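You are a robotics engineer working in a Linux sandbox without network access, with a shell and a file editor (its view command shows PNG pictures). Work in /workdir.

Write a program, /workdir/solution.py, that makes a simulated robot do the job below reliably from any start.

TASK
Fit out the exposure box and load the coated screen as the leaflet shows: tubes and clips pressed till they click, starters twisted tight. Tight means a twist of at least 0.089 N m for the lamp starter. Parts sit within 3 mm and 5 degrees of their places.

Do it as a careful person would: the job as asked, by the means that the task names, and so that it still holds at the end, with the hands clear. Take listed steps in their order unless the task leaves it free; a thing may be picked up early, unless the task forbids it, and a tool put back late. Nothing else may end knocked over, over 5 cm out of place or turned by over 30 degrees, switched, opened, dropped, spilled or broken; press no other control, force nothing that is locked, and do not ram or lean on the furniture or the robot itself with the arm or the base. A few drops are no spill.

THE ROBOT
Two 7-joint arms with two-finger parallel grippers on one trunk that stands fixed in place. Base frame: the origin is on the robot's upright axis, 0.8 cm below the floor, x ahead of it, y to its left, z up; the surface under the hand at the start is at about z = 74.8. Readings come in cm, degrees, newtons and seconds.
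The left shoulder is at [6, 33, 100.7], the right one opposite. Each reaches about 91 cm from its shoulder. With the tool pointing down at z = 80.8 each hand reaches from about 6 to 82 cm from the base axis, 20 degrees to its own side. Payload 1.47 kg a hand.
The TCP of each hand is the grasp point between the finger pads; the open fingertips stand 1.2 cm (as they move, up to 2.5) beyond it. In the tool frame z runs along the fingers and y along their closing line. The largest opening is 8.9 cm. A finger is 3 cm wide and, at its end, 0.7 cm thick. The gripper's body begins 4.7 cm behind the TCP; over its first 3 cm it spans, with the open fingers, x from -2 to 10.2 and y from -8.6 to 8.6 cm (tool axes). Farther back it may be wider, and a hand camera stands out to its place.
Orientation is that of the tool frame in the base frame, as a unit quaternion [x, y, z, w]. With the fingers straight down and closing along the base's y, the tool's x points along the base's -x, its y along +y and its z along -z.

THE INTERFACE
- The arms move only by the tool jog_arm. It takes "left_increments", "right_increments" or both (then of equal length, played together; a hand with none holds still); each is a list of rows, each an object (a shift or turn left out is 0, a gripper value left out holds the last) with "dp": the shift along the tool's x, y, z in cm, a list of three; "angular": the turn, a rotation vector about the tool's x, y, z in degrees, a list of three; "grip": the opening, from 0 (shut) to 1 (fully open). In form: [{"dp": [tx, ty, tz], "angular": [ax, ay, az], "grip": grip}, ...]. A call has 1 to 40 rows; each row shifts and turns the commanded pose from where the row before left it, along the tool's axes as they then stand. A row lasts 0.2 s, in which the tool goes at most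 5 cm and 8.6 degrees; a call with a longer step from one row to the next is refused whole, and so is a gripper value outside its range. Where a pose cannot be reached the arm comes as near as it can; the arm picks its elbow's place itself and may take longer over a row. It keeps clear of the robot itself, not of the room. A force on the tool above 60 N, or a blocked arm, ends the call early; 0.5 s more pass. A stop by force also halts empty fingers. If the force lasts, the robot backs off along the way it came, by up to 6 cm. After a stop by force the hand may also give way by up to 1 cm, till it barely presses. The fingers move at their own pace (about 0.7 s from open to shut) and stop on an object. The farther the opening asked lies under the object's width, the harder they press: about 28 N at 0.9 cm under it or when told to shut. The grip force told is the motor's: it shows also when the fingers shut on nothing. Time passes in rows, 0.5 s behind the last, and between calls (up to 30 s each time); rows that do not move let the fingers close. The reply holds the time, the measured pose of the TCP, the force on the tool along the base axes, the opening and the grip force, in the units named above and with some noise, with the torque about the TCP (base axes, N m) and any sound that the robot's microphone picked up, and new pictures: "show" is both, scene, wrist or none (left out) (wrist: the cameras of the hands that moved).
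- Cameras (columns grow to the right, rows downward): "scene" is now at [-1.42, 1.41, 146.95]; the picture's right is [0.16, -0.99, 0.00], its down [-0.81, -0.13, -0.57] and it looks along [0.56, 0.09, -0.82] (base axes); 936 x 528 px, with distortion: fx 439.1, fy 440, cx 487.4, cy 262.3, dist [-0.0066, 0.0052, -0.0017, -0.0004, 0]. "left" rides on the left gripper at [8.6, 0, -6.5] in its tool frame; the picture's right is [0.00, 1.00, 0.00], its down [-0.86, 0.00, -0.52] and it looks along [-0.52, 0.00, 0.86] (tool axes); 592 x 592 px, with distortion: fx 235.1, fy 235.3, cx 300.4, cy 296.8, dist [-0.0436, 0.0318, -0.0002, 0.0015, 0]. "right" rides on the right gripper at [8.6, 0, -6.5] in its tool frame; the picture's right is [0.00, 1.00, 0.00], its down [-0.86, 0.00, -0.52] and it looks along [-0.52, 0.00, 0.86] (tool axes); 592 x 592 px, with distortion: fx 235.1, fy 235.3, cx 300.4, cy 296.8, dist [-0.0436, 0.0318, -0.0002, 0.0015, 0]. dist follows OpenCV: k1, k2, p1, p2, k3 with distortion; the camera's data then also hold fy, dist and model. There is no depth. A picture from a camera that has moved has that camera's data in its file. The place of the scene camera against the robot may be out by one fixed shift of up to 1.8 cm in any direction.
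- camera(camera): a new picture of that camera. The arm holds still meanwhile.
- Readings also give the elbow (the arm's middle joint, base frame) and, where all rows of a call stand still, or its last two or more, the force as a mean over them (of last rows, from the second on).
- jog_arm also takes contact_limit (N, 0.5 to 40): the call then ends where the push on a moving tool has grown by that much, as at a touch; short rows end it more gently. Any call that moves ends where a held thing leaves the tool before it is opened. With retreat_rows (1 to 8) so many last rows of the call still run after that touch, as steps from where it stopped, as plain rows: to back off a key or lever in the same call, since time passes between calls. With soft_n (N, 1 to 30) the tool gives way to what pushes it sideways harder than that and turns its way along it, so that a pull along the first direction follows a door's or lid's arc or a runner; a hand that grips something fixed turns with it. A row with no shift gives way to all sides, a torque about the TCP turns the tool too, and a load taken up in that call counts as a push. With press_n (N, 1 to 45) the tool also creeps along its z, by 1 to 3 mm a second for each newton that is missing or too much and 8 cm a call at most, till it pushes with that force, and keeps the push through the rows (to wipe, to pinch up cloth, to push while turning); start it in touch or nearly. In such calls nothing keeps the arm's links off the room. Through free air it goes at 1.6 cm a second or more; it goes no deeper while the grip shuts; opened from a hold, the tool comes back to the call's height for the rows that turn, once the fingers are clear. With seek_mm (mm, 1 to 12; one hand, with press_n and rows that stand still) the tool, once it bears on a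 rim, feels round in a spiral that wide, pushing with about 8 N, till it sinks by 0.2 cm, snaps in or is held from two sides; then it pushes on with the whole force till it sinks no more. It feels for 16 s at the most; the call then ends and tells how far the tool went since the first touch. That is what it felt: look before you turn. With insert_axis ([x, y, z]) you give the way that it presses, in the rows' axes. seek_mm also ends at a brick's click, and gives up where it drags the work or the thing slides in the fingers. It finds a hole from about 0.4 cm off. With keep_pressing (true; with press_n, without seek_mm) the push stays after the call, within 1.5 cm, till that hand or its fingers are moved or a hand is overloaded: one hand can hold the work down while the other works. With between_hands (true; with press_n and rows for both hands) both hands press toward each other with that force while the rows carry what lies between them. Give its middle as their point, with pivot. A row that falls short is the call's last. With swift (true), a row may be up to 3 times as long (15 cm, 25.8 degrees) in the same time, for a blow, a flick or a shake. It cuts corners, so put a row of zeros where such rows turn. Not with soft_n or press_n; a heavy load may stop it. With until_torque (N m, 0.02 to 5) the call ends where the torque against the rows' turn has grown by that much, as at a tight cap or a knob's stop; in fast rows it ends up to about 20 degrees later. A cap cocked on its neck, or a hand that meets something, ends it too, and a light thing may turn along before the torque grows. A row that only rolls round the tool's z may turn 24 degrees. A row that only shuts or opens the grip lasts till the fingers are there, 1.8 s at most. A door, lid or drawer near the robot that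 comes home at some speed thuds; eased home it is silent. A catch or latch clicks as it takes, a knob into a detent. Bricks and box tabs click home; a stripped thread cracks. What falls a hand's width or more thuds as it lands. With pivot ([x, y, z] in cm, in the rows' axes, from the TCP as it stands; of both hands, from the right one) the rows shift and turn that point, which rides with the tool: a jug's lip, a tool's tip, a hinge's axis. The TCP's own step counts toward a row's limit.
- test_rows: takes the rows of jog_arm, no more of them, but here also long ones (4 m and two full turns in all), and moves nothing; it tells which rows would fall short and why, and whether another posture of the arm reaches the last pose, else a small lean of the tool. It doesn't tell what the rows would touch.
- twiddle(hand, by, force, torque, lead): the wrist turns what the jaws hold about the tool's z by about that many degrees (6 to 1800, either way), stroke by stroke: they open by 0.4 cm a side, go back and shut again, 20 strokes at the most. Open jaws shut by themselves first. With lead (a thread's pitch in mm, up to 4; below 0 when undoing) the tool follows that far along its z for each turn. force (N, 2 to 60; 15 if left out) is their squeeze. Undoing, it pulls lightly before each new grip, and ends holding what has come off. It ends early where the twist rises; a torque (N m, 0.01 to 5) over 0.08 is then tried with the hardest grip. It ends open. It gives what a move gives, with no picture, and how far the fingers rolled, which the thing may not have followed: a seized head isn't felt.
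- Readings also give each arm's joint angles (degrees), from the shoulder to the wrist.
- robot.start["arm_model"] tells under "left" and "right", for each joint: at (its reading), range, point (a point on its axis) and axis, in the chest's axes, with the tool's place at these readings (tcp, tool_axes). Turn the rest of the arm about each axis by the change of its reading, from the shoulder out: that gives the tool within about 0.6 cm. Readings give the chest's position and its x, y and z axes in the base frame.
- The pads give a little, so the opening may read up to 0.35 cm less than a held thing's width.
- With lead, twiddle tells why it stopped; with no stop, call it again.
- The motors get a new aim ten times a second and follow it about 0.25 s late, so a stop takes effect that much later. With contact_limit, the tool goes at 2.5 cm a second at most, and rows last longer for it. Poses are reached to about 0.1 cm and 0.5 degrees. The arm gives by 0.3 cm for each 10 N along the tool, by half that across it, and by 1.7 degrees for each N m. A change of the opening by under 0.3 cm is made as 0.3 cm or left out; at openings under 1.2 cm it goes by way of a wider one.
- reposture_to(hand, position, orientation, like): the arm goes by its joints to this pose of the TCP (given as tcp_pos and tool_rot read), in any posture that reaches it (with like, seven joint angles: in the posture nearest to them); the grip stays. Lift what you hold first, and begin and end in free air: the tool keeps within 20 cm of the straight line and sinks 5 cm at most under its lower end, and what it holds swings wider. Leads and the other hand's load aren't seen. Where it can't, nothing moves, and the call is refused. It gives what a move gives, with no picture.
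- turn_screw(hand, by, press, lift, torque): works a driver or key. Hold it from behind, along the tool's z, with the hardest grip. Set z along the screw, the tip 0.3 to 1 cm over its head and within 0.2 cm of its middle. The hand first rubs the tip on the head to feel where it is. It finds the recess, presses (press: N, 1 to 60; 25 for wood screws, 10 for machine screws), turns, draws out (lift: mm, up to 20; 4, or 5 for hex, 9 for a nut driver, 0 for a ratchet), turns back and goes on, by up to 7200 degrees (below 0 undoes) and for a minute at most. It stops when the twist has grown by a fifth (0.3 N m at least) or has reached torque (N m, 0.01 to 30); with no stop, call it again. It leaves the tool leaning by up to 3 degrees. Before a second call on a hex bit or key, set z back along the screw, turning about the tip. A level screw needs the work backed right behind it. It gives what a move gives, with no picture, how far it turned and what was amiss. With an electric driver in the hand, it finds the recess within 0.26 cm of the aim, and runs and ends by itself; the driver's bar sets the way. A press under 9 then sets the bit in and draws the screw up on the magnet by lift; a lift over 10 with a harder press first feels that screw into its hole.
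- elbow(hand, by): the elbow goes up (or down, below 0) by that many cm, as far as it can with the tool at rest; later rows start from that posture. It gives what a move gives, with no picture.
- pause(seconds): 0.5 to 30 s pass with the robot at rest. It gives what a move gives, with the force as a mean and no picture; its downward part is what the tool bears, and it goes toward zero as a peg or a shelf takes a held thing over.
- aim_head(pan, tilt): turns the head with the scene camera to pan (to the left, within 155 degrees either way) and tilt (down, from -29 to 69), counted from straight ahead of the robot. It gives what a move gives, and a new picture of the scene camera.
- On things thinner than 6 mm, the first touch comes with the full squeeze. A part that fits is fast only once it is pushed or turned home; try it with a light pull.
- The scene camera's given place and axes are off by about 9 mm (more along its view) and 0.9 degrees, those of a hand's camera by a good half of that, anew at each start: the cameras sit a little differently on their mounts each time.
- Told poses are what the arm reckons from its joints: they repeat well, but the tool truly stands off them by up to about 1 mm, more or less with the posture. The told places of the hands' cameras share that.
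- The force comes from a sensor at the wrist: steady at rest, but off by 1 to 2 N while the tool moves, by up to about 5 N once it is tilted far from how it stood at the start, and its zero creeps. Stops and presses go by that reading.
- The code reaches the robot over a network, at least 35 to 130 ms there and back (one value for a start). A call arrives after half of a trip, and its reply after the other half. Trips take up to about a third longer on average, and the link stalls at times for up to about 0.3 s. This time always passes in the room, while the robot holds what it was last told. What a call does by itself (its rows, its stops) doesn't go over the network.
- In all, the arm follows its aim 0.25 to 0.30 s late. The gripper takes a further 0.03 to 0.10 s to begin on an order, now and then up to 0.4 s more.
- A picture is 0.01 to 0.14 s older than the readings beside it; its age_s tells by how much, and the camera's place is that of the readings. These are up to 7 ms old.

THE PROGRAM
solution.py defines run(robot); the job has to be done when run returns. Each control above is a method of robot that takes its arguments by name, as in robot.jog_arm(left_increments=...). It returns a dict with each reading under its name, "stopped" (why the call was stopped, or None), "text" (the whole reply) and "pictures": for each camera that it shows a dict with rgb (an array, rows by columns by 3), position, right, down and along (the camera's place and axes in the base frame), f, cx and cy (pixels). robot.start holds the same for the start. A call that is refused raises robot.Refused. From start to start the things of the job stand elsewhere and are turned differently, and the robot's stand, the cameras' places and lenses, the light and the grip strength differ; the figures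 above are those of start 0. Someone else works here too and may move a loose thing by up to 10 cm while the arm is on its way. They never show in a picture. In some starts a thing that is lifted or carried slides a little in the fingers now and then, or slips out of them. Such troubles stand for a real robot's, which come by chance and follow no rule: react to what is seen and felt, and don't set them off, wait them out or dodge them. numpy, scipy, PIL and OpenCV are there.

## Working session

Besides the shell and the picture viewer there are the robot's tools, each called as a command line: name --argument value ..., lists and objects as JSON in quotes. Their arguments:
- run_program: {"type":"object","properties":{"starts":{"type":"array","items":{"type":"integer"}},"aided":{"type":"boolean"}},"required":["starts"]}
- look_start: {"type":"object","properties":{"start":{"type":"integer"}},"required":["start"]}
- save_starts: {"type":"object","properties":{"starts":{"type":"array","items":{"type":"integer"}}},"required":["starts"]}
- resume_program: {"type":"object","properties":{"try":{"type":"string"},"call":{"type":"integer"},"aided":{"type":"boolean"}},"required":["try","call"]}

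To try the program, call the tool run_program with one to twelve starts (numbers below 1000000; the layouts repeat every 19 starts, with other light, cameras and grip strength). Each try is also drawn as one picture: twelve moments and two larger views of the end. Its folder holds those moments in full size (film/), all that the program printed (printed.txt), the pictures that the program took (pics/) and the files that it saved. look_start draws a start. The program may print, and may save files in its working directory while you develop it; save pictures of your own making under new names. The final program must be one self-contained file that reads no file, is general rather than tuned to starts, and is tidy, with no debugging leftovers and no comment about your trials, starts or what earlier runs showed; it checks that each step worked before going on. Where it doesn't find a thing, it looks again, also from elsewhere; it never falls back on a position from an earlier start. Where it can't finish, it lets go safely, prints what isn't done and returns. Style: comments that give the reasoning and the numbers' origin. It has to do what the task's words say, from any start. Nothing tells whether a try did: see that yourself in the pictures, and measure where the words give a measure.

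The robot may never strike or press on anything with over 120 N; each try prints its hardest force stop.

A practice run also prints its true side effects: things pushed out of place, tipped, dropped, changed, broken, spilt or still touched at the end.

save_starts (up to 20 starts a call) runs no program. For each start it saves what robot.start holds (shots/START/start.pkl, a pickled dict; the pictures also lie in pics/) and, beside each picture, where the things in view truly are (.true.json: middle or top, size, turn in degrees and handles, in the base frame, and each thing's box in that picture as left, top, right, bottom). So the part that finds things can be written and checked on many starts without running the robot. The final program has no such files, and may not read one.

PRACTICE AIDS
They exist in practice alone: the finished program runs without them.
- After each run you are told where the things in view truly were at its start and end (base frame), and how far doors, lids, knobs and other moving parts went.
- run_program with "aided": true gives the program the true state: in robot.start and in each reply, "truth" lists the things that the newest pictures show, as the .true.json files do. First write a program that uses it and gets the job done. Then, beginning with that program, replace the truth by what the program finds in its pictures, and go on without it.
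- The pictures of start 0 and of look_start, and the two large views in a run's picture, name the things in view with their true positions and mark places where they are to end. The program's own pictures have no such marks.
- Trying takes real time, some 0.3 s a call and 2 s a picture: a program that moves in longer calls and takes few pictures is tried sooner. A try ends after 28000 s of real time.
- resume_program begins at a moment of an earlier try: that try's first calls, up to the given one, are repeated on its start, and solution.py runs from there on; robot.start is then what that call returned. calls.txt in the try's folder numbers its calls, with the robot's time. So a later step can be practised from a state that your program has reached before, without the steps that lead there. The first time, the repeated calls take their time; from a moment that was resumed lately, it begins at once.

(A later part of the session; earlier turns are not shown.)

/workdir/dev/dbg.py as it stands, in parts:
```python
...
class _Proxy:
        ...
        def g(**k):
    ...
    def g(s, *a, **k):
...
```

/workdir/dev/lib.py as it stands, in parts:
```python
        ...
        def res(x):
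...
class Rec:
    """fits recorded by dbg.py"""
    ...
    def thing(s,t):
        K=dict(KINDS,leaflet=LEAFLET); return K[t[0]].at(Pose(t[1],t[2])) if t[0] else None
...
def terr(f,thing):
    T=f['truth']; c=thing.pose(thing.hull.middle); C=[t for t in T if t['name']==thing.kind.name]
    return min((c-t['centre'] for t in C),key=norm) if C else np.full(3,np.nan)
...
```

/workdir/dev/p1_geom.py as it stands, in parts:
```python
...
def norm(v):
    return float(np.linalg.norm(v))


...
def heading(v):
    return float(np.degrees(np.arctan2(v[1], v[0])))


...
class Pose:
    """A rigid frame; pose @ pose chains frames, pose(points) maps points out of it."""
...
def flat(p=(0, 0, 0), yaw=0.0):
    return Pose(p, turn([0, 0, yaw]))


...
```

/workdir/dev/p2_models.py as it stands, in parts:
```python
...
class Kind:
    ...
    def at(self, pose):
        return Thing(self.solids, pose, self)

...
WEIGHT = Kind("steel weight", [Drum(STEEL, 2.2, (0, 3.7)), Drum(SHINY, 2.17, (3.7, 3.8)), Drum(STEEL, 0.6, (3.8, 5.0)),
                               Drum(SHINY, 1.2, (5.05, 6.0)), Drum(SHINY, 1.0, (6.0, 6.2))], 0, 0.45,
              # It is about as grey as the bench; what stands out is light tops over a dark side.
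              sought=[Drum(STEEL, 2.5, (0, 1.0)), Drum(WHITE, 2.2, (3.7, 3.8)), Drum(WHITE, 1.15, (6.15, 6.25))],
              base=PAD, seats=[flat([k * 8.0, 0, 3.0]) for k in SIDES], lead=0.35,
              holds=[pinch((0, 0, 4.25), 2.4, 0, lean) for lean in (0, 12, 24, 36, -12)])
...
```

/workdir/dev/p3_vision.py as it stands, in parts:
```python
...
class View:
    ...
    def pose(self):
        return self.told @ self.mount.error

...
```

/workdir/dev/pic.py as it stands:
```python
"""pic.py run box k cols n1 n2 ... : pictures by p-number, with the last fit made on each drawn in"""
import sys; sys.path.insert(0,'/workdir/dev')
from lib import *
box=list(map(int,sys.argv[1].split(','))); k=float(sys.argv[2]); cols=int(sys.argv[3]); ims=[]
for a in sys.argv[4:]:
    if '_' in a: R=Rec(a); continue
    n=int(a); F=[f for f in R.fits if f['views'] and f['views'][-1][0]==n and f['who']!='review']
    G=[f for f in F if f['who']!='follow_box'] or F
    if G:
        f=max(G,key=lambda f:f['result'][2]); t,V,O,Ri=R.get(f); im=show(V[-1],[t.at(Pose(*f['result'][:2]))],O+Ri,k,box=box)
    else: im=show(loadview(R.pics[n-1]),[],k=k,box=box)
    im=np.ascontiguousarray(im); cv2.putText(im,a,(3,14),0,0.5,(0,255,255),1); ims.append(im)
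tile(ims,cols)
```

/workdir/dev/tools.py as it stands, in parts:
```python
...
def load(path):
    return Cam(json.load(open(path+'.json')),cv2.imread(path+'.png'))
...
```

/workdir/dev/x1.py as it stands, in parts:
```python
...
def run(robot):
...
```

resume_program --try "runs/026_start44" --call 462

```text
start 44: the program ran to its end; ended at 982 s after 92 calls; force stops 0; side effects: none; picture: runs/028_start44/film.png
truly, at the start (base frame, cm): exposure box middle [54.8, 21.5, 78.8], turned -93.0 degrees; acrylic pane middle [51.7, 62.2, 77.1], turned 85.0 degrees; coated screen middle [82.8, 67.4, 76.6], turned 57.0 degrees; pressure pad middle [77.9, -20.8, 78.3], turned -50.0 degrees; steel weight middle [62.0, -3.9, 78.7], turned 84.0 degrees; steel weight middle [61.2, -11.8, 78.7], turned 84.0 degrees; lamp tube middle [39.5, -12.2, 76.8], turned -96.0 degrees; lamp tube middle [44.1, -12.7, 76.8], turned -96.0 degrees; lamp tube middle [48.8, -13.1, 76.8], turned -96.0 degrees; lamp starter middle [55.9, -2.3, 77.3], turned 84.0 degrees; lamp starter middle [57.0, -6.6, 76.6], turned 79.0 degrees; lamp starter middle [56.5, -10.9, 76.6], turned 93.0 degrees; pane clip middle [54.6, -17.3, 76.5], turned 45.0 degrees; pane clip middle [47.1, -27.6, 76.4], turned -58.0 degrees; pane clip middle [60.8, -19.5, 76.5], turned 84.0 degrees; pane clip middle [57.4, -34.4, 75.9], turned -96.0 degrees
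truly, at the end (base frame, cm): exposure box middle [54.8, 21.5, 78.8], turned -94.0 degrees; acrylic pane middle [52.0, 63.1, 77.1], turned 86.0 degrees; coated screen middle [82.8, 67.4, 76.6], turned 57.0 degrees; pressure pad middle [77.9, -20.8, 78.3], turned -50.0 degrees; steel weight middle [62.0, -3.9, 78.7], turned 84.0 degrees; steel weight middle [61.2, -11.8, 78.7], turned 84.0 degrees; lamp tube middle [48.8, 24.9, 78.1], turned -94.0 degrees; lamp tube middle [55.0, 24.5, 78.1], turned -94.0 degrees; lamp tube middle [61.2, 24.1, 78.1], turned -94.0 degrees; lamp starter middle [47.8, 9.7, 78.8], turned 50.0 degrees; lamp starter middle [60.2, 8.9, 78.8], turned 14.0 degrees; lamp starter middle [54.0, 9.3, 78.8], turned 26.0 degrees; pane clip middle [54.6, -17.3, 76.5], turned 45.0 degrees; pane clip middle [47.1, -27.6, 76.4], turned -58.0 degrees; pane clip middle [60.8, -19.5, 76.5], turned 84.0 degrees; pane clip middle [57.4, -34.4, 75.9], turned -96.0 degrees
tips on the sheet, soft grip
 shut z -0.32 w 1.20 g 16.9 Fz 3.9 Mx 0.10 
  up z 0.42 w 1.20 g 17.0 Fz -8.1 Mx 0.58 
  up z 2.95 w 1.51 g 17.0 Fz -7.1 Mx 0.30 
  wait z 2.93 w 1.48 g 16.2 Fz -7.2 Mx 0.40 
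tips on the sheet
 shut z -0.31 w 1.20 g 27.8 Fz 4.4 Mx 0.01 
  up z 0.41 w 1.20 g 27.9 Fz -7.6 Mx 0.66 
  up z 3.08 w 0.00 g 20.6 Fz -0.0 Mx 0.07 
  wait z 3.09 w 0.00 g 20.3 Fz 0.2 Mx 0.06 
  shake 2.0 z 2.65 w 0.00 g 20.8 Fz 0.7 Mx 0.05 
  shake 4.0 z 2.65 w 0.00 g 20.3 Fz 0.2 Mx 0.05 
  shake 4.0 z 2.69 w 0.00 g 20.5 Fz 0.3 Mx 0.05 
  shake 7.0 z 2.72 w 0.00 g 20.3 Fz 0.7 Mx 0.03 
leant 30
 shut z 0.11 w 1.20 g 26.9 Fz 4.0 Mx 0.03 
  up z 0.94 w 1.20 g 26.9 Fz -8.6 Mx 0.70 
  up z 3.34 w 1.40 g 27.8 Fz -10.3 Mx 1.08 
  wait z 3.35 w 1.43 g 28.1 Fz -10.3 Mx 1.06 
  shake 2.0 z 3.04 w 1.37 g 20.1 Fz -6.8 Mx 0.30 
  shake 4.0 z 3.22 w 1.29 g 28.3 Fz -6.5 Mx 0.23
```

```bash
cd /workdir && for s in 38 40 41 42 43 45; do echo == $s; awk '/===== steel/{p=1} p' data/026_start$s/log.txt | awk '/in hand/{h=$0} /fit exposure box 2/{b=$0} /=> (True|False) off/{sub(/.*share/,"",h); sub(/was.*now/,"",h); sub(/.*share/,"",b); print $1,"hand",h,"box",b; sub(/.*=>/,"    "); print} /check_laid/{c=1} /fit steel/{if(c){sub(/.*step/,"      CHECK"); print; c=0}}' | head -24 | cut -c1-140; done; tail -12 data/026_start43/log.txt | cut -c1-150
```

```text
== 38
[635 hand  0.47  err [ 0.03 -0.05  0.05] box  0.68 err [-0.01  0.03 -0.02]
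     True off [-0.01  0.04  0.16] F [ 0.21 -0.01  3.3 ] M [ 0.08  0.   -0.  ] 
      CHECK [-0.05  0.04  0.02 -0.21 -0.49  0.  ] share 0.57 err [-0.04  0.   -0.03]
[668 hand  0.51  err [-0.03 -0.    0.12] tilt 1 box  0.72 err [-0.06  0.02  0.01]
     True off [ 0.04 -0.01  0.16] F [ 0.17 -0.28  4.4 ] M [ 0.06  0.   -0.01] 
      CHECK [-0.01  0.02  0.01 -0.37 -0.26 -0.  ] share 0.59 err [-0.13  0.    0.  ]
== 40
[938 hand  0.27  err [-0.17 -0.   -0.06] tilt 1 box  0.73 err [-0.03 -0.02 -0.03]
     True off [ 0.03 -0.04  0.03] F [-0.61  0.39  3.7 ] M [-0.06 -0.01 -0.01] 
      CHECK [ 0.12 -0.04  0.02 -0.15 -0.04 -0.  ] share 0.52 err [-0.04  0.   -0.06]
[970 hand  0.36  err [-0.09 -0.03 -0.  ] box  0.71 err [ 0.   -0.04 -0.07]
     True off [-0.01  0.02  0.13] F [-0.49  0.31  3.3 ] M [-0.06  0.01 -0.01] 
      CHECK [-0.04  0.08 -0.05 -0.08 -0.17 -0.  ] share 0.44 err [-0.14  0.04 -0.14]
[1010 hand  0.18  err [-0.12  0.   -0.2 ] box  0.71 err [-0.01 -0.05 -0.07]
     True off [ 0.01 -0.01 -0.07] F [ 0.17 -1.9   6.1 ] M [-0.06 -0.01  0.01] 
      CHECK [-0.01 -0.02 -0.04 -0.14 -0.03  0.  ] share 0.45 err [-0.11 -0.06 -0.12]
[1051 hand  0.19  err [-0.04  0.06  0.05] box  0.68 err [-0.02  0.   -0.03]
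     True off [ 0.01 -0.01  0.11] F [-0.3 -0.1  4.1] M [ 0.02  0.04 -0.  ] 
      CHECK [-0.07 -0.04  0.04  0.35 -0.26  0.  ] share 0.39 err [-0.11 -0.08 -0.04]
[1090 hand  0.22  err [-0.01 -0.01 -0.07] box  0.68 err [-0.04 -0.06 -0.08]
     True off [0.01 0.04 0.05] F [ 0.5 -1.1  3.7] M [-0.02  0.03  0.01] 
      CHECK [-0.03  0.05  0.06 -0.4  -0.37  0.  ] share 0.45 err [-0.09  0.02 -0.06]
[1129 hand  0.23  err [-0.09  0.07  0.03] box  0.70 err [-0.05  0.01 -0.06]
     True off [ 0.01 -0.03  0.12] F [ 0.3 -0.   4.4] M [0.01 0.06 0.  ] 
      CHECK [-0.02  0.01  0.04  0.6   0.07 -0.  ] share 0.41 err [-0.08 -0.05 -0.06]
[1169 hand  0.40  err [-0.09 -0.02  0.1 ] box  0.71 err [-0.05 -0.04 -0.12]
     False off [-0.   -0.03  0.25] F [1.09 0.1  3.2 ] M [ 0.05 -0.02 -0.01] 
[1182 hand  0.44  err [-0.06 -0.01  0.13] box  0.72 err [-0.06 -0.04 -0.11]
     False off [0.   0.07 0.21] F [-0.39 -0.41  4.  ] M [ 0.08  0.   -0.  ] 
[1197 hand  0.41  err [-0.05  0.    0.06] box  0.71 err [-0.06 -0.03 -0.11]
     False off [-0.07 -0.05  0.23] F [-0.33 -0.12  4.1 ] M [ 0.05  0.03 -0.  ] 
== 41
[825 hand  0.28  err [-0.08  0.08 -0.01] box  0.80 err [-0.09 -0.02 -0.04]
     True off [ 0.03 -0.07 -0.  ] F [-0.16 -0.6   3.8 ] M [ 0.07 -0.03  0.01] 
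      CHECK [ 0.06 -0.08 -0.03 -0.24  0.07  0.  ] share 0.61 err [-0.03  0.03 -0.11]
[859 hand  0.21  err [ 0.09 -0.12  0.23] box  0.70 err [ 0.08 -0.12  0.14]
     True off [-0.03 -0.03  0.08] F [0.01 0.68 3.5 ] M [ 0.13 -0.02  0.02] 
      CHECK [ 0.02 -0.09 -0.01  0.12 -0.09 -0.  ] share 0.45 err [ 0.04 -0.16  0.09]
[901 hand  0.42  err [-0.13  0.05 -0.02] box  0.71 err [-0.04 -0.04 -0.01]
     True off [-0.   -0.04 -0.03] F [-1.34  0.77  6.9 ] M [ 0.12 -0.05  0.01] 
      CHECK [ 0.06 -0.01 -0.04  0.2  -0.03 -0.  ] share 0.48 err [-0.16  0.08 -0.11]
== 42
[1091 hand  0.31  err [-0.1  -0.04 -0.1 ] box  0.72 err [-0.03 -0.   -0.11]
     True off [0.02 0.01 0.14] F [-1.11 -0.74  6.8 ] M [-0.   -0.06  0.02] 
      CHECK [-0.06  0.03  0.05  0.33 -0.23 -0.  ] share 0.50 err [-0.09  0.02 -0.08]
[1127 hand  0.32  err [-0.14 -0.06 -0.29] box  0.81 err [-0.02 -0.02 -0.07]
     True off [-0.08  0.03 -0.1 ] F [ 0.39 -0.59  5.8 ] M [ 0.01 -0.08 -0.02] 
      CHECK [-0.09  0.05 -0.06 -0.31 -0.1   0.  ] share 0.32 err [-0.14  0.01 -0.16]
[1169 hand  0.07  err [-0.13 -0.08 -0.4 ] box  0.79 err [-0.02 -0.03 -0.07]
     True off [ 0.01 -0.01 -0.31] F [-0.51 -0.51  3.6 ] M [0.08 0.05 0.01] 
      CHECK [-0.01  0.08 -0.05 -0.16  0.26 -0.  ] share 0.32 err [-0.15  0.01 -0.15]
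[1210 hand  0.31  err [ 0.04 -0.02 -0.27] box  0.74 err [-0.01 -0.02 -0.06]
     True off [-0.01 -0.04 -0.06] F [0.96 0.07 4.  ] M [-0.04 -0.12 -0.01] 
      CHECK [ 0.08 -0.01 -0.06  0.1   0.08  0.  ] share 0.51 err [ 0.04 -0.08 -0.15]
== 43
[776 hand  0.28  err [-0.12 -0.13 -0.16] box  0.73 err [ 0.05  0.   -0.05]
     True off [-0.03 -0.03 -0.12] F [-0.7 -0.5  4.3] M [ 0.05 -0.03  0.01] 
      CHECK [ 0.07 -0.01  0.01 -0.19 -0.23  0.  ] share 0.42 err [ 0.01 -0.01 -0.08]
[820 hand  0.21  err [-0.06 -0.04 -0.12] box  0.67 err [ 0.03  0.02 -0.05]
     True off [-0.04  0.01 -0.02] F [-0.01 -0.9   6.7 ] M [0.1  0.05 0.01] 
      CHECK [ 0.02  0.   -0.03 -0.12 -0.34 -0.  ] share 0.45 err [-0.06 -0.01 -0.12]
[859 hand  0.46  err [-0.13  0.01  0.02] box  0.63 err [ 0.03 -0.07 -0.05]
     True off [ 0.06 -0.01  0.06] F [-0.21  0.39  3.8 ] M [ 0.03 -0.1   0.02] 
      CHECK [ 0.01 -0.01  0.01 -0.01 -0.25  0.  ] share 0.58 err [-0.04  0.01 -0.07]
[891 hand  0.46  err [-0.02  0.04  0.02] box  0.68 err [ 0.02 -0.06 -0.02]
     True off [ 0.04 -0.02  0.07] F [-0.39  0.2   3.9 ] M [ 0.   -0.02  0.  ] 
      CHECK [ 0.08 -0.   -0.01 -0.27 -0.04 -0.  ] share 0.54 err [-0.    0.02 -0.07]
== 45
[958 hand  0.22  err [-0.02 -0.04  0.13] box  0.71 err [ 0.01 -0.02  0.01]
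     True off [-0.04  0.02  0.14] F [0.51 0.9  3.3 ] M [-0.1   0.08  0.  ] 
      CHECK [-0.11  0.02  0.01 -0.01 -0.42 -0.  ] share 0.54 err [-0.1  -0.07 -0.05]
[993 hand  0.46  err [-0.02  0.01  0.05] box  0.69 err [-0.03 -0.04  0.01]
     True off [-0.02  0.02  0.04] F [-0.04  0.1   3.99] M [0.08 0.03 0.01] 
      CHECK [-0.04  0.08 -0.08  0.19 -0.3  -0.  ] share 0.57 err [-0.06  0.08 -0.11]
[896 1446 p122]    fit exposure box 2 step [ 0.    0.01 -0.01  0.    0.   -0.02] share 0.75 err [ 0.02 -0.06 -0.03]
[896 1446 p122]    fit steel weight 2 step [ 0.08 -0.   -0.01 -0.27 -0.04 -0.  ] share 0.54 err [-0.    0.02 -0.07]
[896 1446 p122]  inspect
[902 1463 p125]   fit exposure box 3 step [ 0.02 -0.02  0.02  0.    0.   -0.  ] share 0.64 err [ 0.04 -0.08 -0.01]
[902 1463 p125]   fit pane clip 3 step [-0.   -0.02 -0.02  0.11  0.07  0.  ] share 0.86 err [ 0.03 -0.03  0.04]
[902 1463 p125]   fit pane clip 3 step [-0.02 -0.01  0.    0.16 -0.1   0.  ] share 0.85 err [-0.03 -0.1   0.06]
[902 1463 p125]   fit pane clip 3 step [-0.01  0.    0.02  0.02 -0.1   0.  ] share 0.90 err [-0.02 -0.07  0.07]
[902 1463 p125]   fit pane clip 3 step [-0.03  0.03  0.01  0.2  -0.04  0.  ] share 0.85 err [ 0.02 -0.03  0.07]
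[902 1463 p125]   fit coated screen 3 step [ 0.01 -0.01 -0.02 -0.01  0.01 -0.04] share 0.83 err [-0.02 -0.07 -0.04]
[902 1463 p125]   fit pressure pad 3 step [-0.    0.09  0.12  1.29 -0.36 -0.1 ] share 0.41 err [ 0.03 -0.09  0.18]
[902 1463 p125]   fit steel weight 3 step [ 0.08 -0.03  0.08 -0.   -0.31  0.  ] share 0.70 err [ 0.03 -0.05  0.04]
[902 1463 p125]   fit steel weight 3 step [ 0.03 -0.02  0.01  0.03  0.01  0.  ] share 0.57 err [ 0.04 -0.04 -0.04]
```

```bash
cd /workdir && export OMP_NUM_THREADS=1; grep -h "^\[\(1127\|1169\|1010\) .*=> True" data/026_start4[02]/log.txt | cut -c1-30; python3 - <<'E'
import subprocess,re
a=[]
for s,n in ((42,1127),(42,1169),(40,1010)):
    l=[l for l in open(f'data/026_start{s}/log.txt') if l.startswith(f'[{n} ')][0]; p=int(re.search(r'p(\d+)',l)[1]); a+=[f'026_start{s}',str(p),str(p+1)]
subprocess.run(['python3','dev/pic.py','210,260,390,440','2.8','3']+a)
E
```

```text
[1010 1650 p132]    => True of
[1127 1638 p118]    => True of
[1169 1708 p127]    => True of
```

View /workdir/tmp/a.png

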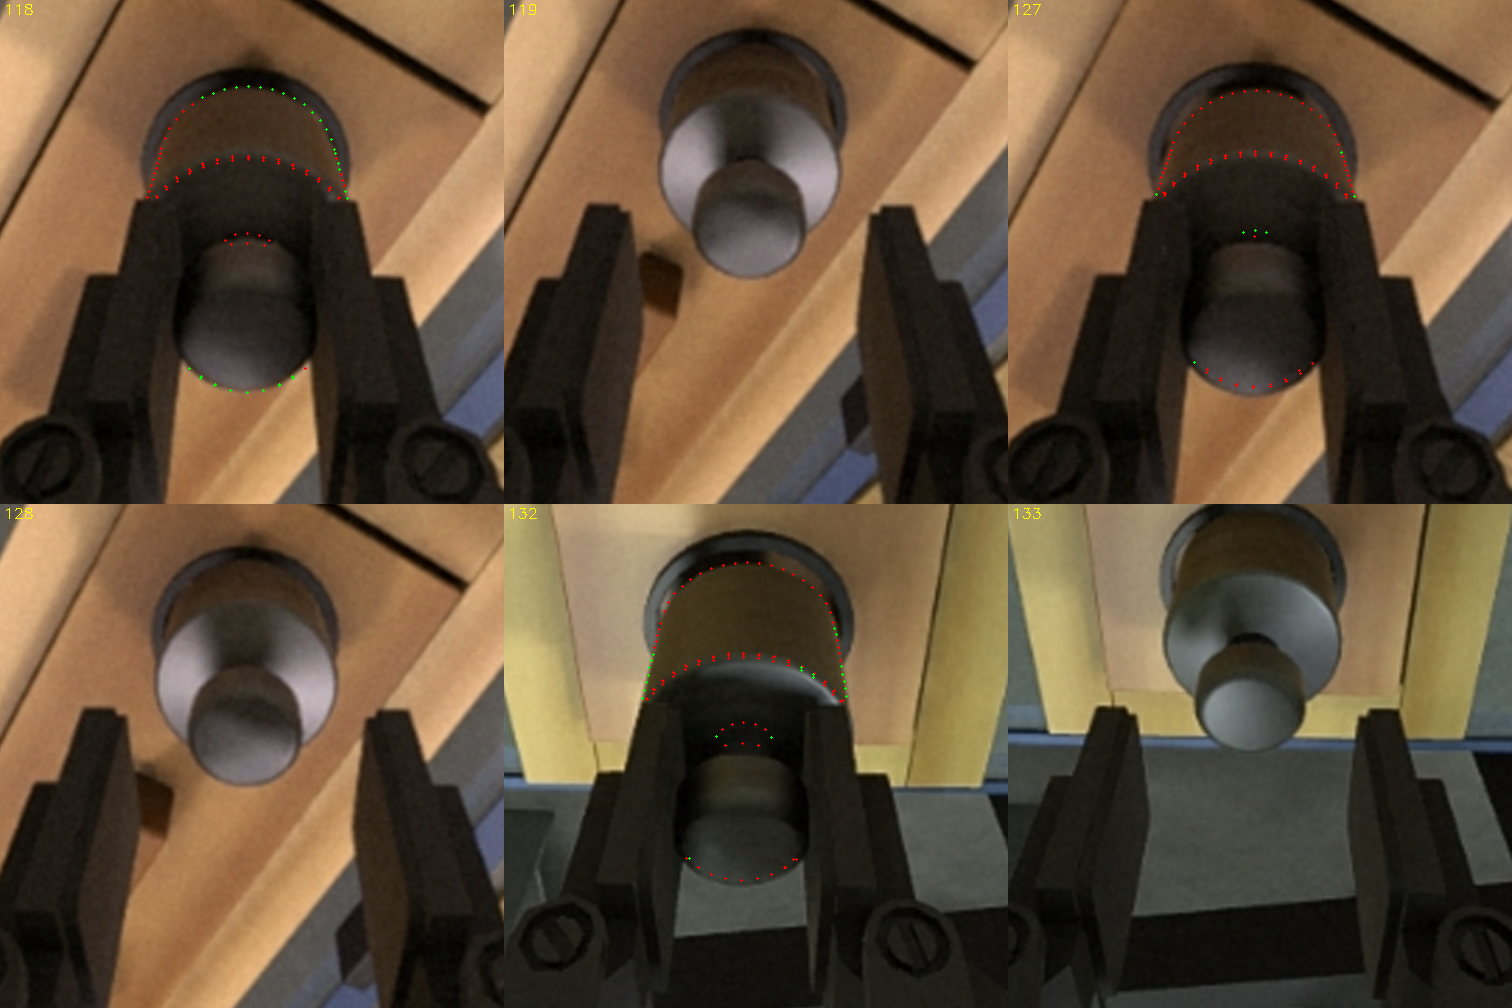

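```bash
cd /workdir && export OMP_NUM_THREADS=1; cat > dev/bias.py <<'E'
"""mean errors in level tool axes, per kind: last locate, last in-hand, box at that time, laid check"""
import sys; sys.path.insert(0,'/workdir/dev')
from lib import *
D=collections.defaultdict(list)
for d in sorted(sum((glob.glob(f'/workdir/data/{a}_start*') for a in sys.argv[1:]),[])):
    R=Rec(d); F=[f for f in R.fits if f['views']]
    for i,f in enumerate(F[:-1]):
        t=R.thing(f['thing']); 
        if abs(np.linalg.det(t.pose.R)-1)>1e-4: break
        tool=Pose(*f['views'][-1][4][0][1:]); A=flat(yaw=heading(tool.R[:,0])).R; res=t.at(Pose(*f['result'][:2])); g=F[i+1]
        e=terr(f,res)@A
        if not norm(e)<0.5: continue
        if f['who'] in('locate','measure') and len(f['views'])==2 and g['n']!=f['n'] and f['views'][-1][1]<8: D[t.kind.name,'1 locate'].append(e)
        if f['who']=='measure_grasp' and g['who']=='follow_box':
            if len(g['views'])==1: D[t.kind.name,'2 prior'].append(terr(f,t)@A)
            else:
                b=R.thing(g['thing']).at(Pose(*g['result'][:2])); D[t.kind.name,'3 hand'].append(e); D[t.kind.name,'4 box'].append(terr(g,b)@A); D[t.kind.name,'5 box-hand'].append(terr(g,b)@A-e)
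        if f['who']=='lies_at' and len(f['views'])==2:
            D[t.kind.name,'6 seen off'].append((res.pose.p-t.pose.p)@A)
            B=[x for x in f['truth'] if x['name']=='exposure box'][0]
            if t.kind is not WEIGHT: D[t.kind.name,'7 true off box'].append((res.pose(res.hull.middle)-terr(f,res)-B['centre'])@A*[1,1,0])
for k in sorted(D): print('%-14s %-14s %2d'%(*k,len(D[k])),np.nanmean(D[k],0),np.nanstd(D[k],0))
E
python3 dev/bias.py 025 026; python3 -c "
import json
for t in json.load(open('shots/0/pics/000_scene.true.json'))['things'][:5]: print(t['name'],t['size'])"
```

```text
acrylic pane   1 locate       18 [-0.05 -0.   -0.  ] [0.08 0.03 0.06]
acrylic pane   2 prior        15 [-0.07  0.01  0.11] [0.08 0.05 0.16]
acrylic pane   3 hand         15 [-0.05  0.02  0.04] [0.07 0.04 0.05]
acrylic pane   4 box          15 [ 0.01 -0.01 -0.01] [0.06 0.04 0.03]
acrylic pane   5 box-hand     15 [ 0.06 -0.03 -0.05] [0.06 0.05 0.05]
acrylic pane   6 seen off     14 [ 0.03 -0.01  0.07] [0.06 0.05 0.09]
acrylic pane   7 true off box 14 [ 0.05 -0.03  0.  ] [0.05 0.06 0.  ]
coated screen  1 locate       10 [-0.02 -0.01  0.03] [0.05 0.07 0.05]
coated screen  2 prior         9 [-0.05 -0.01  0.18] [0.05 0.04 0.19]
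coated screen  3 hand          7 [ 0.02 -0.04 -0.01] [0.03 0.05 0.05]
coated screen  4 box           7 [ 0.02  0.   -0.02] [0.04 0.05 0.05]
coated screen  5 box-hand      7 [ 0.    0.04 -0.01] [0.05 0.03 0.08]
coated screen  6 seen off      6 [ 0.01 -0.01 -0.01] [0.04 0.02 0.03]
coated screen  7 true off box  6 [0.06 0.02 0.  ] [0.05 0.06 0.  ]
lamp starter   1 locate       59 [ 0.01 -0.01  0.02] [0.04 0.06 0.05]
lamp starter   2 prior        60 [ 0.02 -0.01  0.02] [0.06 0.04 0.08]
lamp starter   3 hand         60 [ 0.01 -0.01  0.03] [0.05 0.05 0.06]
lamp starter   4 box          60 [0.01 0.01 0.  ] [0.04 0.05 0.05]
lamp starter   5 box-hand     60 [ 0.    0.02 -0.03] [0.06 0.04 0.07]
lamp tube      1 locate       47 [ 0.02 -0.01  0.  ] [0.03 0.05 0.05]
lamp tube      2 prior        55 [ 0.01  0.   -0.  ] [0.04 0.04 0.09]
lamp tube      3 hand         55 [ 0.02  0.   -0.  ] [0.04 0.04 0.08]
lamp tube      4 box          55 [-0.    0.01 -0.03] [0.05 0.04 0.04]
lamp tube      5 box-hand     55 [-0.02  0.01 -0.02] [0.05 0.04 0.07]
pane clip      1 locate       59 [-0.02 -0.01 -0.  ] [0.06 0.05 0.08]
pane clip      2 prior        49 [-0.03  0.01 -0.02] [0.06 0.05 0.07]
pane clip      3 hand         49 [-0.06 -0.   -0.04] [0.07 0.05 0.07]
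pane clip      4 box          49 [-0.02 -0.02 -0.01] [0.08 0.06 0.05]
pane clip      5 box-hand     49 [ 0.03 -0.02  0.03] [0.1  0.06 0.07]
pressure pad   1 locate        6 [-0.01 -0.01  0.  ] [0.07 0.05 0.08]
pressure pad   2 prior         6 [-0.01 -0.03  0.  ] [0.04 0.06 0.07]
pressure pad   3 hand          6 [-0.03  0.02  0.03] [0.05 0.06 0.1 ]
pressure pad   4 box           6 [-0.01  0.01 -0.02] [0.02 0.07 0.06]
pressure pad   5 box-hand      6 [ 0.02 -0.01 -0.05] [0.03 0.03 0.05]
pressure pad   6 seen off      6 [-0.02  0.03  0.03] [0.09 0.02 0.02]
pressure pad   7 true off box  6 [-0.03 -0.02  0.  ] [0.12 0.06 0.  ]
steel weight   1 locate       23 [-0.06 -0.01 -0.05] [0.09 0.06 0.13]
steel weight   2 prior        26 [-0.05 -0.02 -0.02] [0.1  0.06 0.13]
steel weight   3 hand         26 [-0.05 -0.01 -0.03] [0.07 0.05 0.14]
steel weight   4 box          26 [ 0.   -0.03 -0.05] [0.04 0.04 0.05]
steel weight   5 box-hand     26 [ 0.05 -0.02 -0.02] [0.07 0.04 0.13]
steel weight   6 seen off     22 [-0.    0.01 -0.01] [0.06 0.05 0.04]
exposure box [35.0, 28.0, 7.8]
acrylic pane [33.6, 24.0, 3.1]
coated screen [30.0, 15.0, 2.2]
pressure pad [24.5, 9.5, 5.6]
steel weight [4.4, 4.4, 6.3]
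```

```bash
cd /workdir && for s in 38 41 43 45; do awk '/===== pressure/{p=1} /===== steel/{p=0} p' data/026_start$s/log.txt | grep "place\|=> True\|pad 2 step" | tail -3 | cut -c1-140; done; awk '/===== coated/{p=1} p' data/026_start40/log.txt | grep -v "^\S* \S* \S*    fit\|review\|empty_\|=> scr\|=> pad" | head -30 | cut -c1-190
```

```text
[581 897 p73]  place opt(right c2.3 lean0 op3.2 [46.65 21.92 81.7 ]) P[0.   0.   0.17]
[603 926 p75]    => True off [ 0.11  0.01 -0.  ] F [0.6  1.18 3.6 ] M [-0.02 -0.1   0.06] 
[608 932 p77]    fit pressure pad 2 step [ 0.14  0.01  0.04 -0.26  0.23  0.38] share 0.85 err [ 0.01 -0.   -0.01]
[765 1203 p87]  place opt(right c2.7 lean15 op6.6 [62.43 14.5  80.43]) P[0.   0.   0.17]
[788 1235 p89]    => True off [-0.08 -0.03  0.06] F [-0.5  -0.79  4.9 ] M [-0.14  0.3   0.13] 
[795 1243 p91]    fit pressure pad 2 step [-0.08 -0.07  0.06  0.14 -0.09 -0.26] share 0.84 err [ 0.08 -0.12  0.26]
[722 1172 p88]  place opt(right c1.4 lean15 op3.2 [59.68 11.29 80.4 ]) P[0.   0.   0.17]
[744 1202 p90]    => True off [-0.04  0.04  0.01] F [-0.4  -0.51  3.81] M [0.08 0.09 0.  ] 
[749 1208 p92]    fit pressure pad 2 step [-0.12  0.05  0.01 -0.35  0.51  0.14] share 0.89 err [0.04 0.1  0.02]
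[902 1335 p90]  place opt(right c0.2 lean0 op3.2 [56.48 11.36 80.5 ]) P[0.   0.   0.17]
[922 1362 p92]    => True off [0.06 0.02 0.02] F [ 0.61 -0.1   4.  ] M [ 0.02  0.09 -0.01] 
[931 1372 p94]    fit pressure pad 2 step [-0.01 -0.03  0.01 -0.31  0.15 -0.36] share 0.79 err [-0.02 -0.06 -0.02]
[749 1198 p76]  ===== coated screen
[749 1198 p76]  pick coated screen@[86.43 62.18 75.46] opt(left c4.1 lean15 op4.1 [86.43 62.18 75.46])
[751 1203 p77]   fit coated screen 1 step [ 0.07 -0.45  0.   -0.92  0.19 -1.66] share 0.59 err [-0.61 -2.4   0.06]
[754 1208 p78]   fit coated screen 1 step [-0.01  0.06 -0.   -1.   -0.17  0.1 ] share 0.66 err [-0.62 -2.32  0.06]
[754 1208 p78]   fit coated screen 2 step [-0.   -0.01 -0.04 -0.04  0.24  0.03] share 0.57 err [-0.62 -2.33  0.03]
[754 1208 p78]   fit coated screen 2 step [-0.   -0.   -0.03  0.   -0.    0.01] share 0.58 err [-0.62 -2.33 -0.01]
[758 1213 p78]   STOPPED jog_arm  the force on the tool changed by as much as was asked; the commanded 
[759 1214 p78]   TROUBLE something is in the hand's way
[759 1214 p78]  look_again coated screen
[766 1236 p81]  pick coated screen@[86.42 61.6  75.3 ] opt(left c3.5 lean30 op4.1 [86.42 61.6  75.3 ])
[768 1246 p82]   fit coated screen 1 step [ 0.07  0.05  0.03 -0.19  0.7   0.19] share 0.63 err [-0.6  -2.45 -0.07]
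[771 1251 p83]   fit coated screen 1 step [ 0.04  0.12  0.03  0.32  0.62 -0.25] share 0.68 err [-0.54 -2.34 -0.04]
[771 1251 p83]   fit coated screen 2 step [ 0.02 -0.01 -0.06  0.68  1.31 -0.03] share 0.68 err [-0.5  -2.36 -0.1 ]
[775 1255 p83]   STOPPED jog_arm  the force on the tool changed by as much as was asked; the commanded 
[776 1256 p83]   TROUBLE something is in the hand's way
[776 1256 p83]  look_again coated screen
[783 1278 p86]  pick coated screen@[86.47 61.56 75.31] opt(left c7.5 lean30 op4.1 [86.47 61.56 75.31])
[785 1288 p87]   fit coated screen 1 step [ 0.08  0.08  0.02 -0.19  0.52 -0.01] share 0.64 err [-0.64 -2.55 -0.07]
[788 1293 p88]   fit coated screen 1 step [ 0.01  0.11  0.02  0.28  0.3  -0.04] share 0.67 err [-0.62 -2.45 -0.05]
[788 1293 p88]   fit coated screen 2 step [ 0.04 -0.   -0.04  0.83  1.25 -0.08] share 0.65 err [-0.56 -2.47 -0.09]
[792 1297 p88]   STOPPED jog_arm  the force on the tool changed by as much as was asked; the commanded 
[793 1298 p88]   TROUBLE something is in the hand's way
[793 1298 p88]  look_again coated screen
[801 1322 p91]  pick coated screen@[86.53 61.58 75.33] opt(left c11.5 lean30 op4.1 [86.53 61.58 75.33])
[803 1331 p92]   fit coated screen 1 step [ 0.05  0.06  0.01 -0.03  0.16  0.01] share 0.58 err [-0.62 -2.55 -0.06]
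[806 1338 p93]   fit coated screen 1 step [ 0.03  0.12  0.02  0.06  0.39 -0.  ] share 0.70 err [-0.58 -2.43 -0.04]
[806 1338 p93]   fit coated screen 2 step [-0.01  0.03  0.22 -0.35 -3.01  0.05] share 0.64 err [-0.65 -2.39  0.18]
[810 1342 p93]   STOPPED jog_arm  the force on the tool changed by as much as was asked; the commanded 
[811 1343 p93]   TROUBLE something is in the hand's way
[811 1343 p93]  look_again coated screen
```

```bash
cd /workdir && awk '/===== lamp tube/{p=1} /===== lamp starter/{p=0} p' data/026_start42/log.txt | grep -v "^\S* \S* \S*    fit\|review\|empty_\|=> scr\|close_on\|press P\|seat_tube\|box 1 step\|tube 1 step\|lift_out\|=> True$" | head -56 | sed 's/step .* share/share/; s/ was err.* now//' | cut -c1-150; grep -B4 "TROUBLE something" data/026_start44/log.txt | cut -c1-170
```

```text
[34 87 p15]  ===== lamp tube
[34 87 p15]  pick lamp tube@[ 46.82 -34.69  76.61] opt(right c1.4 lean0 op3.2 [ 46.82 -34.69  76.61])
[41 122 p17]   fit lamp tube 2 share 0.94 err [-0.09 -0.01 -0.14] tilt 10
[41 122 p17]   fit lamp tube 2 share 0.94 err [-0.09 -0.01 -0.14] tilt 10
[50 131 p17]    => w 1.55 F [ 1.2 -0.1  0.2] j [ -5.   9.   2. 142.  -0.  30. -78.]
[51 133 p17]  place opt(right c0.1 lean0 op3.2 [59.37 -1.6  77.8 ]) P[-3.   0.   3.1]
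[53 138 p18]   in hand lamp tube share 0.81 err [-0.02  0.03 -0.17] tilt 11
[55 141 p19]   in hand lamp tube share 0.76 err [ 0.07 -0.02 -0.11] tilt 10
[55 141 p19]   fit exposure box 2 share 0.60 err [-0.    0.08 -0.11]
[72 161 p19]     => -0.01 F [ 0.3 -0.4  3.4] click False
[86 178 p19]     => -0.07 F [-4.  -2.2 26.8] click False
[86 178 p19]    => False off [ 0.08 -0.05 -0.07] F [-4.  -2.2 26.8] M [-0.03  0.48 -0.1 ] 
[99 194 p20]   in hand lamp tube share 0.81 err [-0.   -0.02 -0.11] tilt 11
[101 197 p21]   in hand lamp tube share 0.79 err [-0.01  0.04 -0.09] tilt 11
[101 197 p21]   fit exposure box 2 share 0.61 err [-0.02  0.08 -0.1 ]
[118 217 p21]     => -0.00 F [ 0.  -0.3  3.4] click False
[132 234 p21]     => -0.11 F [-5.8 -3.6 26.5] click False
[132 234 p21]    => False off [ 0.1  -0.02 -0.11] F [-5.8 -3.6 26.5] M [-0.05  0.33 -0.03] 
[136 239 p21]    heard: snap
[143 248 p21]    heard: pop
[145 250 p22]   in hand lamp tube share 0.82 err [ 0.03  0.02 -0.12] tilt 10
[147 254 p23]   in hand lamp tube share 0.82 err [-0.    0.02 -0.12] tilt 10
[147 254 p23]   fit exposure box 2 share 0.58 err [-0.06 -0.   -0.09]
[166 276 p23]     => -0.08 F [-1.  -1.4  4.8] click False
[179 291 p23]     => -0.12 F [-3.19 -2.5  26.  ] click False
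[179 291 p23]    => False off [ 0.05  0.   -0.12] F [-3.19 -2.5  26.  ] M [0.01 0.41 0.14] 
[192 307 p24]   in hand lamp tube share 0.82 err [ 0.08 -0.03 -0.21] tilt 11
[194 311 p25]   in hand lamp tube share 0.79 err [ 0.03 -0.02 -0.2 ] tilt 11
[194 311 p25]   fit exposure box 2 share 0.58 err [-0.05 -0.03 -0.11]
[202 320 p25]     => 1.79 F [ 1.3 -0.1  3.2] click False
[202 320 p25]    => False off [0.04 0.04 1.79] F [ 1.3 -0.1  3.2] M [ 0.04  0.3  -0.01] 
[208 328 p25]   TROUBLE the lamp tube does not go home
[209 333 p25]   STOPPED jog_arm  the force on the tool changed by as much as was asked; the commanded 
[211 336 p25]  look_again lamp tube
[217 352 p28]  pick lamp tube@[58.93 -1.71 77.97] opt(left c0.1 lean0 op3.2 [58.93 -1.71 77.97])
[223 372 p30]   fit lamp tube 2 share 0.88 err [0.04 0.05 0.  ] tilt 11
[223 372 p30]   fit lamp tube 2 share 0.87 err [0.04 0.05 0.  ] tilt 11
[232 381 p30]    => w 1.55 F [0.  0.3 0.1] j [29. 43.  5. 84. -4. 53. 24.]
[233 382 p30]  place opt(left c0.1 lean0 op3.2 [59.1  -1.85 77.79]) P[-3.   0.   3.1]
[235 384 p31]   in hand lamp tube share 0.78 err [0.03 0.05 0.06] tilt 11
[237 388 p32]   in hand lamp tube share 0.70 err [0.04 0.09 0.08] tilt 11
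[237 388 p32]   fit exposure box 2 share 0.75 err [-0.05 -0.01 -0.04]
[251 405 p32]     => 0.03 F [-1.5  1.2  4. ] click False
[265 421 p32]     => 0.01 F [-5.   3.9 26.1] click False
[265 421 p32]    => False off [ 0.08 -0.03  0.01] F [-5.   3.9 26.1] M [ 0.09  0.2  -0.08] 
[269 426 p32]    heard: snap
[276 436 p32]    heard: pop
[278 438 p33]   in hand lamp tube share 0.81 err [ 0.   -0.   -0.02] tilt 12
[280 441 p34]   in hand lamp tube share 0.71 err [ 0.07  0.06 -0.02] tilt 12
[280 441 p34]   fit exposure box 2 share 0.77 err [ 0.04  0.03 -0.05]
[298 462 p34]     => 0.03 F [-0.9  0.3  4.6] click False
[299 464 p34]     heard: snap
[299 464 p34]     => 0.05 F [-1.  0.  8.] click True
[299 464 p34]    => True off [ 0.01 -0.02  0.05] F [-1.  0.  8.] M [ 0.03  0.04 -0.02] 
[305 471 p34]  pick lamp tube@[ 37.73 -32.42  76.68] opt(right c2.0 lean0 op3.2 [ 37.73 -32.42  76.68])
[311 488 p36]   fit lamp tube 2 share 0.97 err [-0.06  0.08 -0.08] tilt 11
[88 186 p21]  place opt(left c2.1 lean0 op3.2 [61.14 24.03 77.95]) P[-3.   6.2  3.1]
[90 190 p22]   in hand lamp tube step [0. 0. 0.] [ 0.  0. -0.] share 0.23 was err [-0.28 -3.12 -0.61] tilt 11 now err [-0.28 -3.12 -0.61] tilt 11
[90 190 p22]   fit exposure box 1 step [-0.02  0.02  0.03  0.    0.   -0.03] share 0.84 err [-0.06 -0.06 -0.02]
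[91 193 p22]   STOPPED jog_arm  the force on the tool changed by as much as was asked; the commanded 
[92 194 p22]   TROUBLE something is in the hand's way
```

```bash
cd /workdir && export OMP_NUM_THREADS=1; grep -B13 "^\[90 190 p22\]   in hand" data/026_start44/log.txt | head -10 | cut -c1-150; grep -A14 "TROUBLE something" data/026_start44/log.txt | grep "tube" | cut -c1-150; grep "find acrylic\|fit acrylic pane [3-9]" data/026_start39/log.txt | tail -n +5 | head -6| cut -c1-150;  python3 dev/pic.py 120,100,480,460 1.4 3 026_start44 20 21 22
```

```text
[66 155 p19]     => 0.25 F [-1.2 -0.1  3.1] click False
[66 155 p19]    press P[54.95 24.39 79.55] 26.00
[68 157 p19]     heard: snap
[68 157 p19]     => 0.23 F [-1.8  0.3  6. ] click True
[68 157 p19]    => True off [0.   0.03 0.23] F [-1.8  0.3  6. ] M [ 0.22 -0.08 -0.04] 
[72 162 p19]  pick lamp tube@[ 48.8  -13.15  76.93] opt(left c0.7 lean0 op3.2 [ 48.8  -13.15  76.93])
[74 167 p20]   fit lamp tube 1 step [-0.11  0.03 -0.01  0.14 -0.01 -0.15] share 0.97 err [-0.11 -0.02  0.12] tilt 10
[77 172 p21]   fit lamp tube 1 step [ 0.3   0.01 -0.01  0.34 -0.03 -0.05] share 0.73 err [-0.41 -2.91  0.11] tilt 11
[77 172 p21]   fit lamp tube 2 step [ 0.   -0.09 -0.58 -0.37  0.03  0.04] share 0.67 err [-0.41 -3.01 -0.47] tilt 11
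[77 172 p21]   fit lamp tube 2 step [ 0.01 -0.   -0.03  0.   -0.   -0.01] share 0.67 err [-0.4  -3.01 -0.5 ] tilt 11
[95 200 p22]  look_again lamp tube
[101 213 p25]    fit lamp tube 3 step [ 0.56 -0.04 -0.08 -3.7   0.25  3.44] share 0.19 err [ 0.3  -3.42  1.49] tilt 18
[101 213 p25]    find lamp tube 0 [0.65 0.56 0.44 0.39 0.37 0.32 0.26]
[558 909 p69]    find acrylic pane 0 [0.19 0.16 0.16 0.15 0.11 0.09 0.08]
[589 991 p83]    find acrylic pane 0 [0.19 0.09 0.08 0.08 0.08 0.06 0.06]
[596 1022 p86]    find acrylic pane 0 [0.2  0.19 0.16 0.16 0.15 0.12 0.11]
[629 1107 p100]    find acrylic pane 1 [0.39 0.33 0.1  0.09 0.08 0.08 0.06]
[629 1107 p100]    fit acrylic pane 4 step [-0.02  0.   -0.02 -0.03 -0.33  0.06] share 0.39 err [-25.21 -10.68  -6.92] tilt 1
[629 1107 p100]    fit acrylic pane 4 step [-0.01  0.   -0.01 -0.    0.   -0.03] share 0.39 err [-25.22 -10.68  -6.94] tilt 1
```

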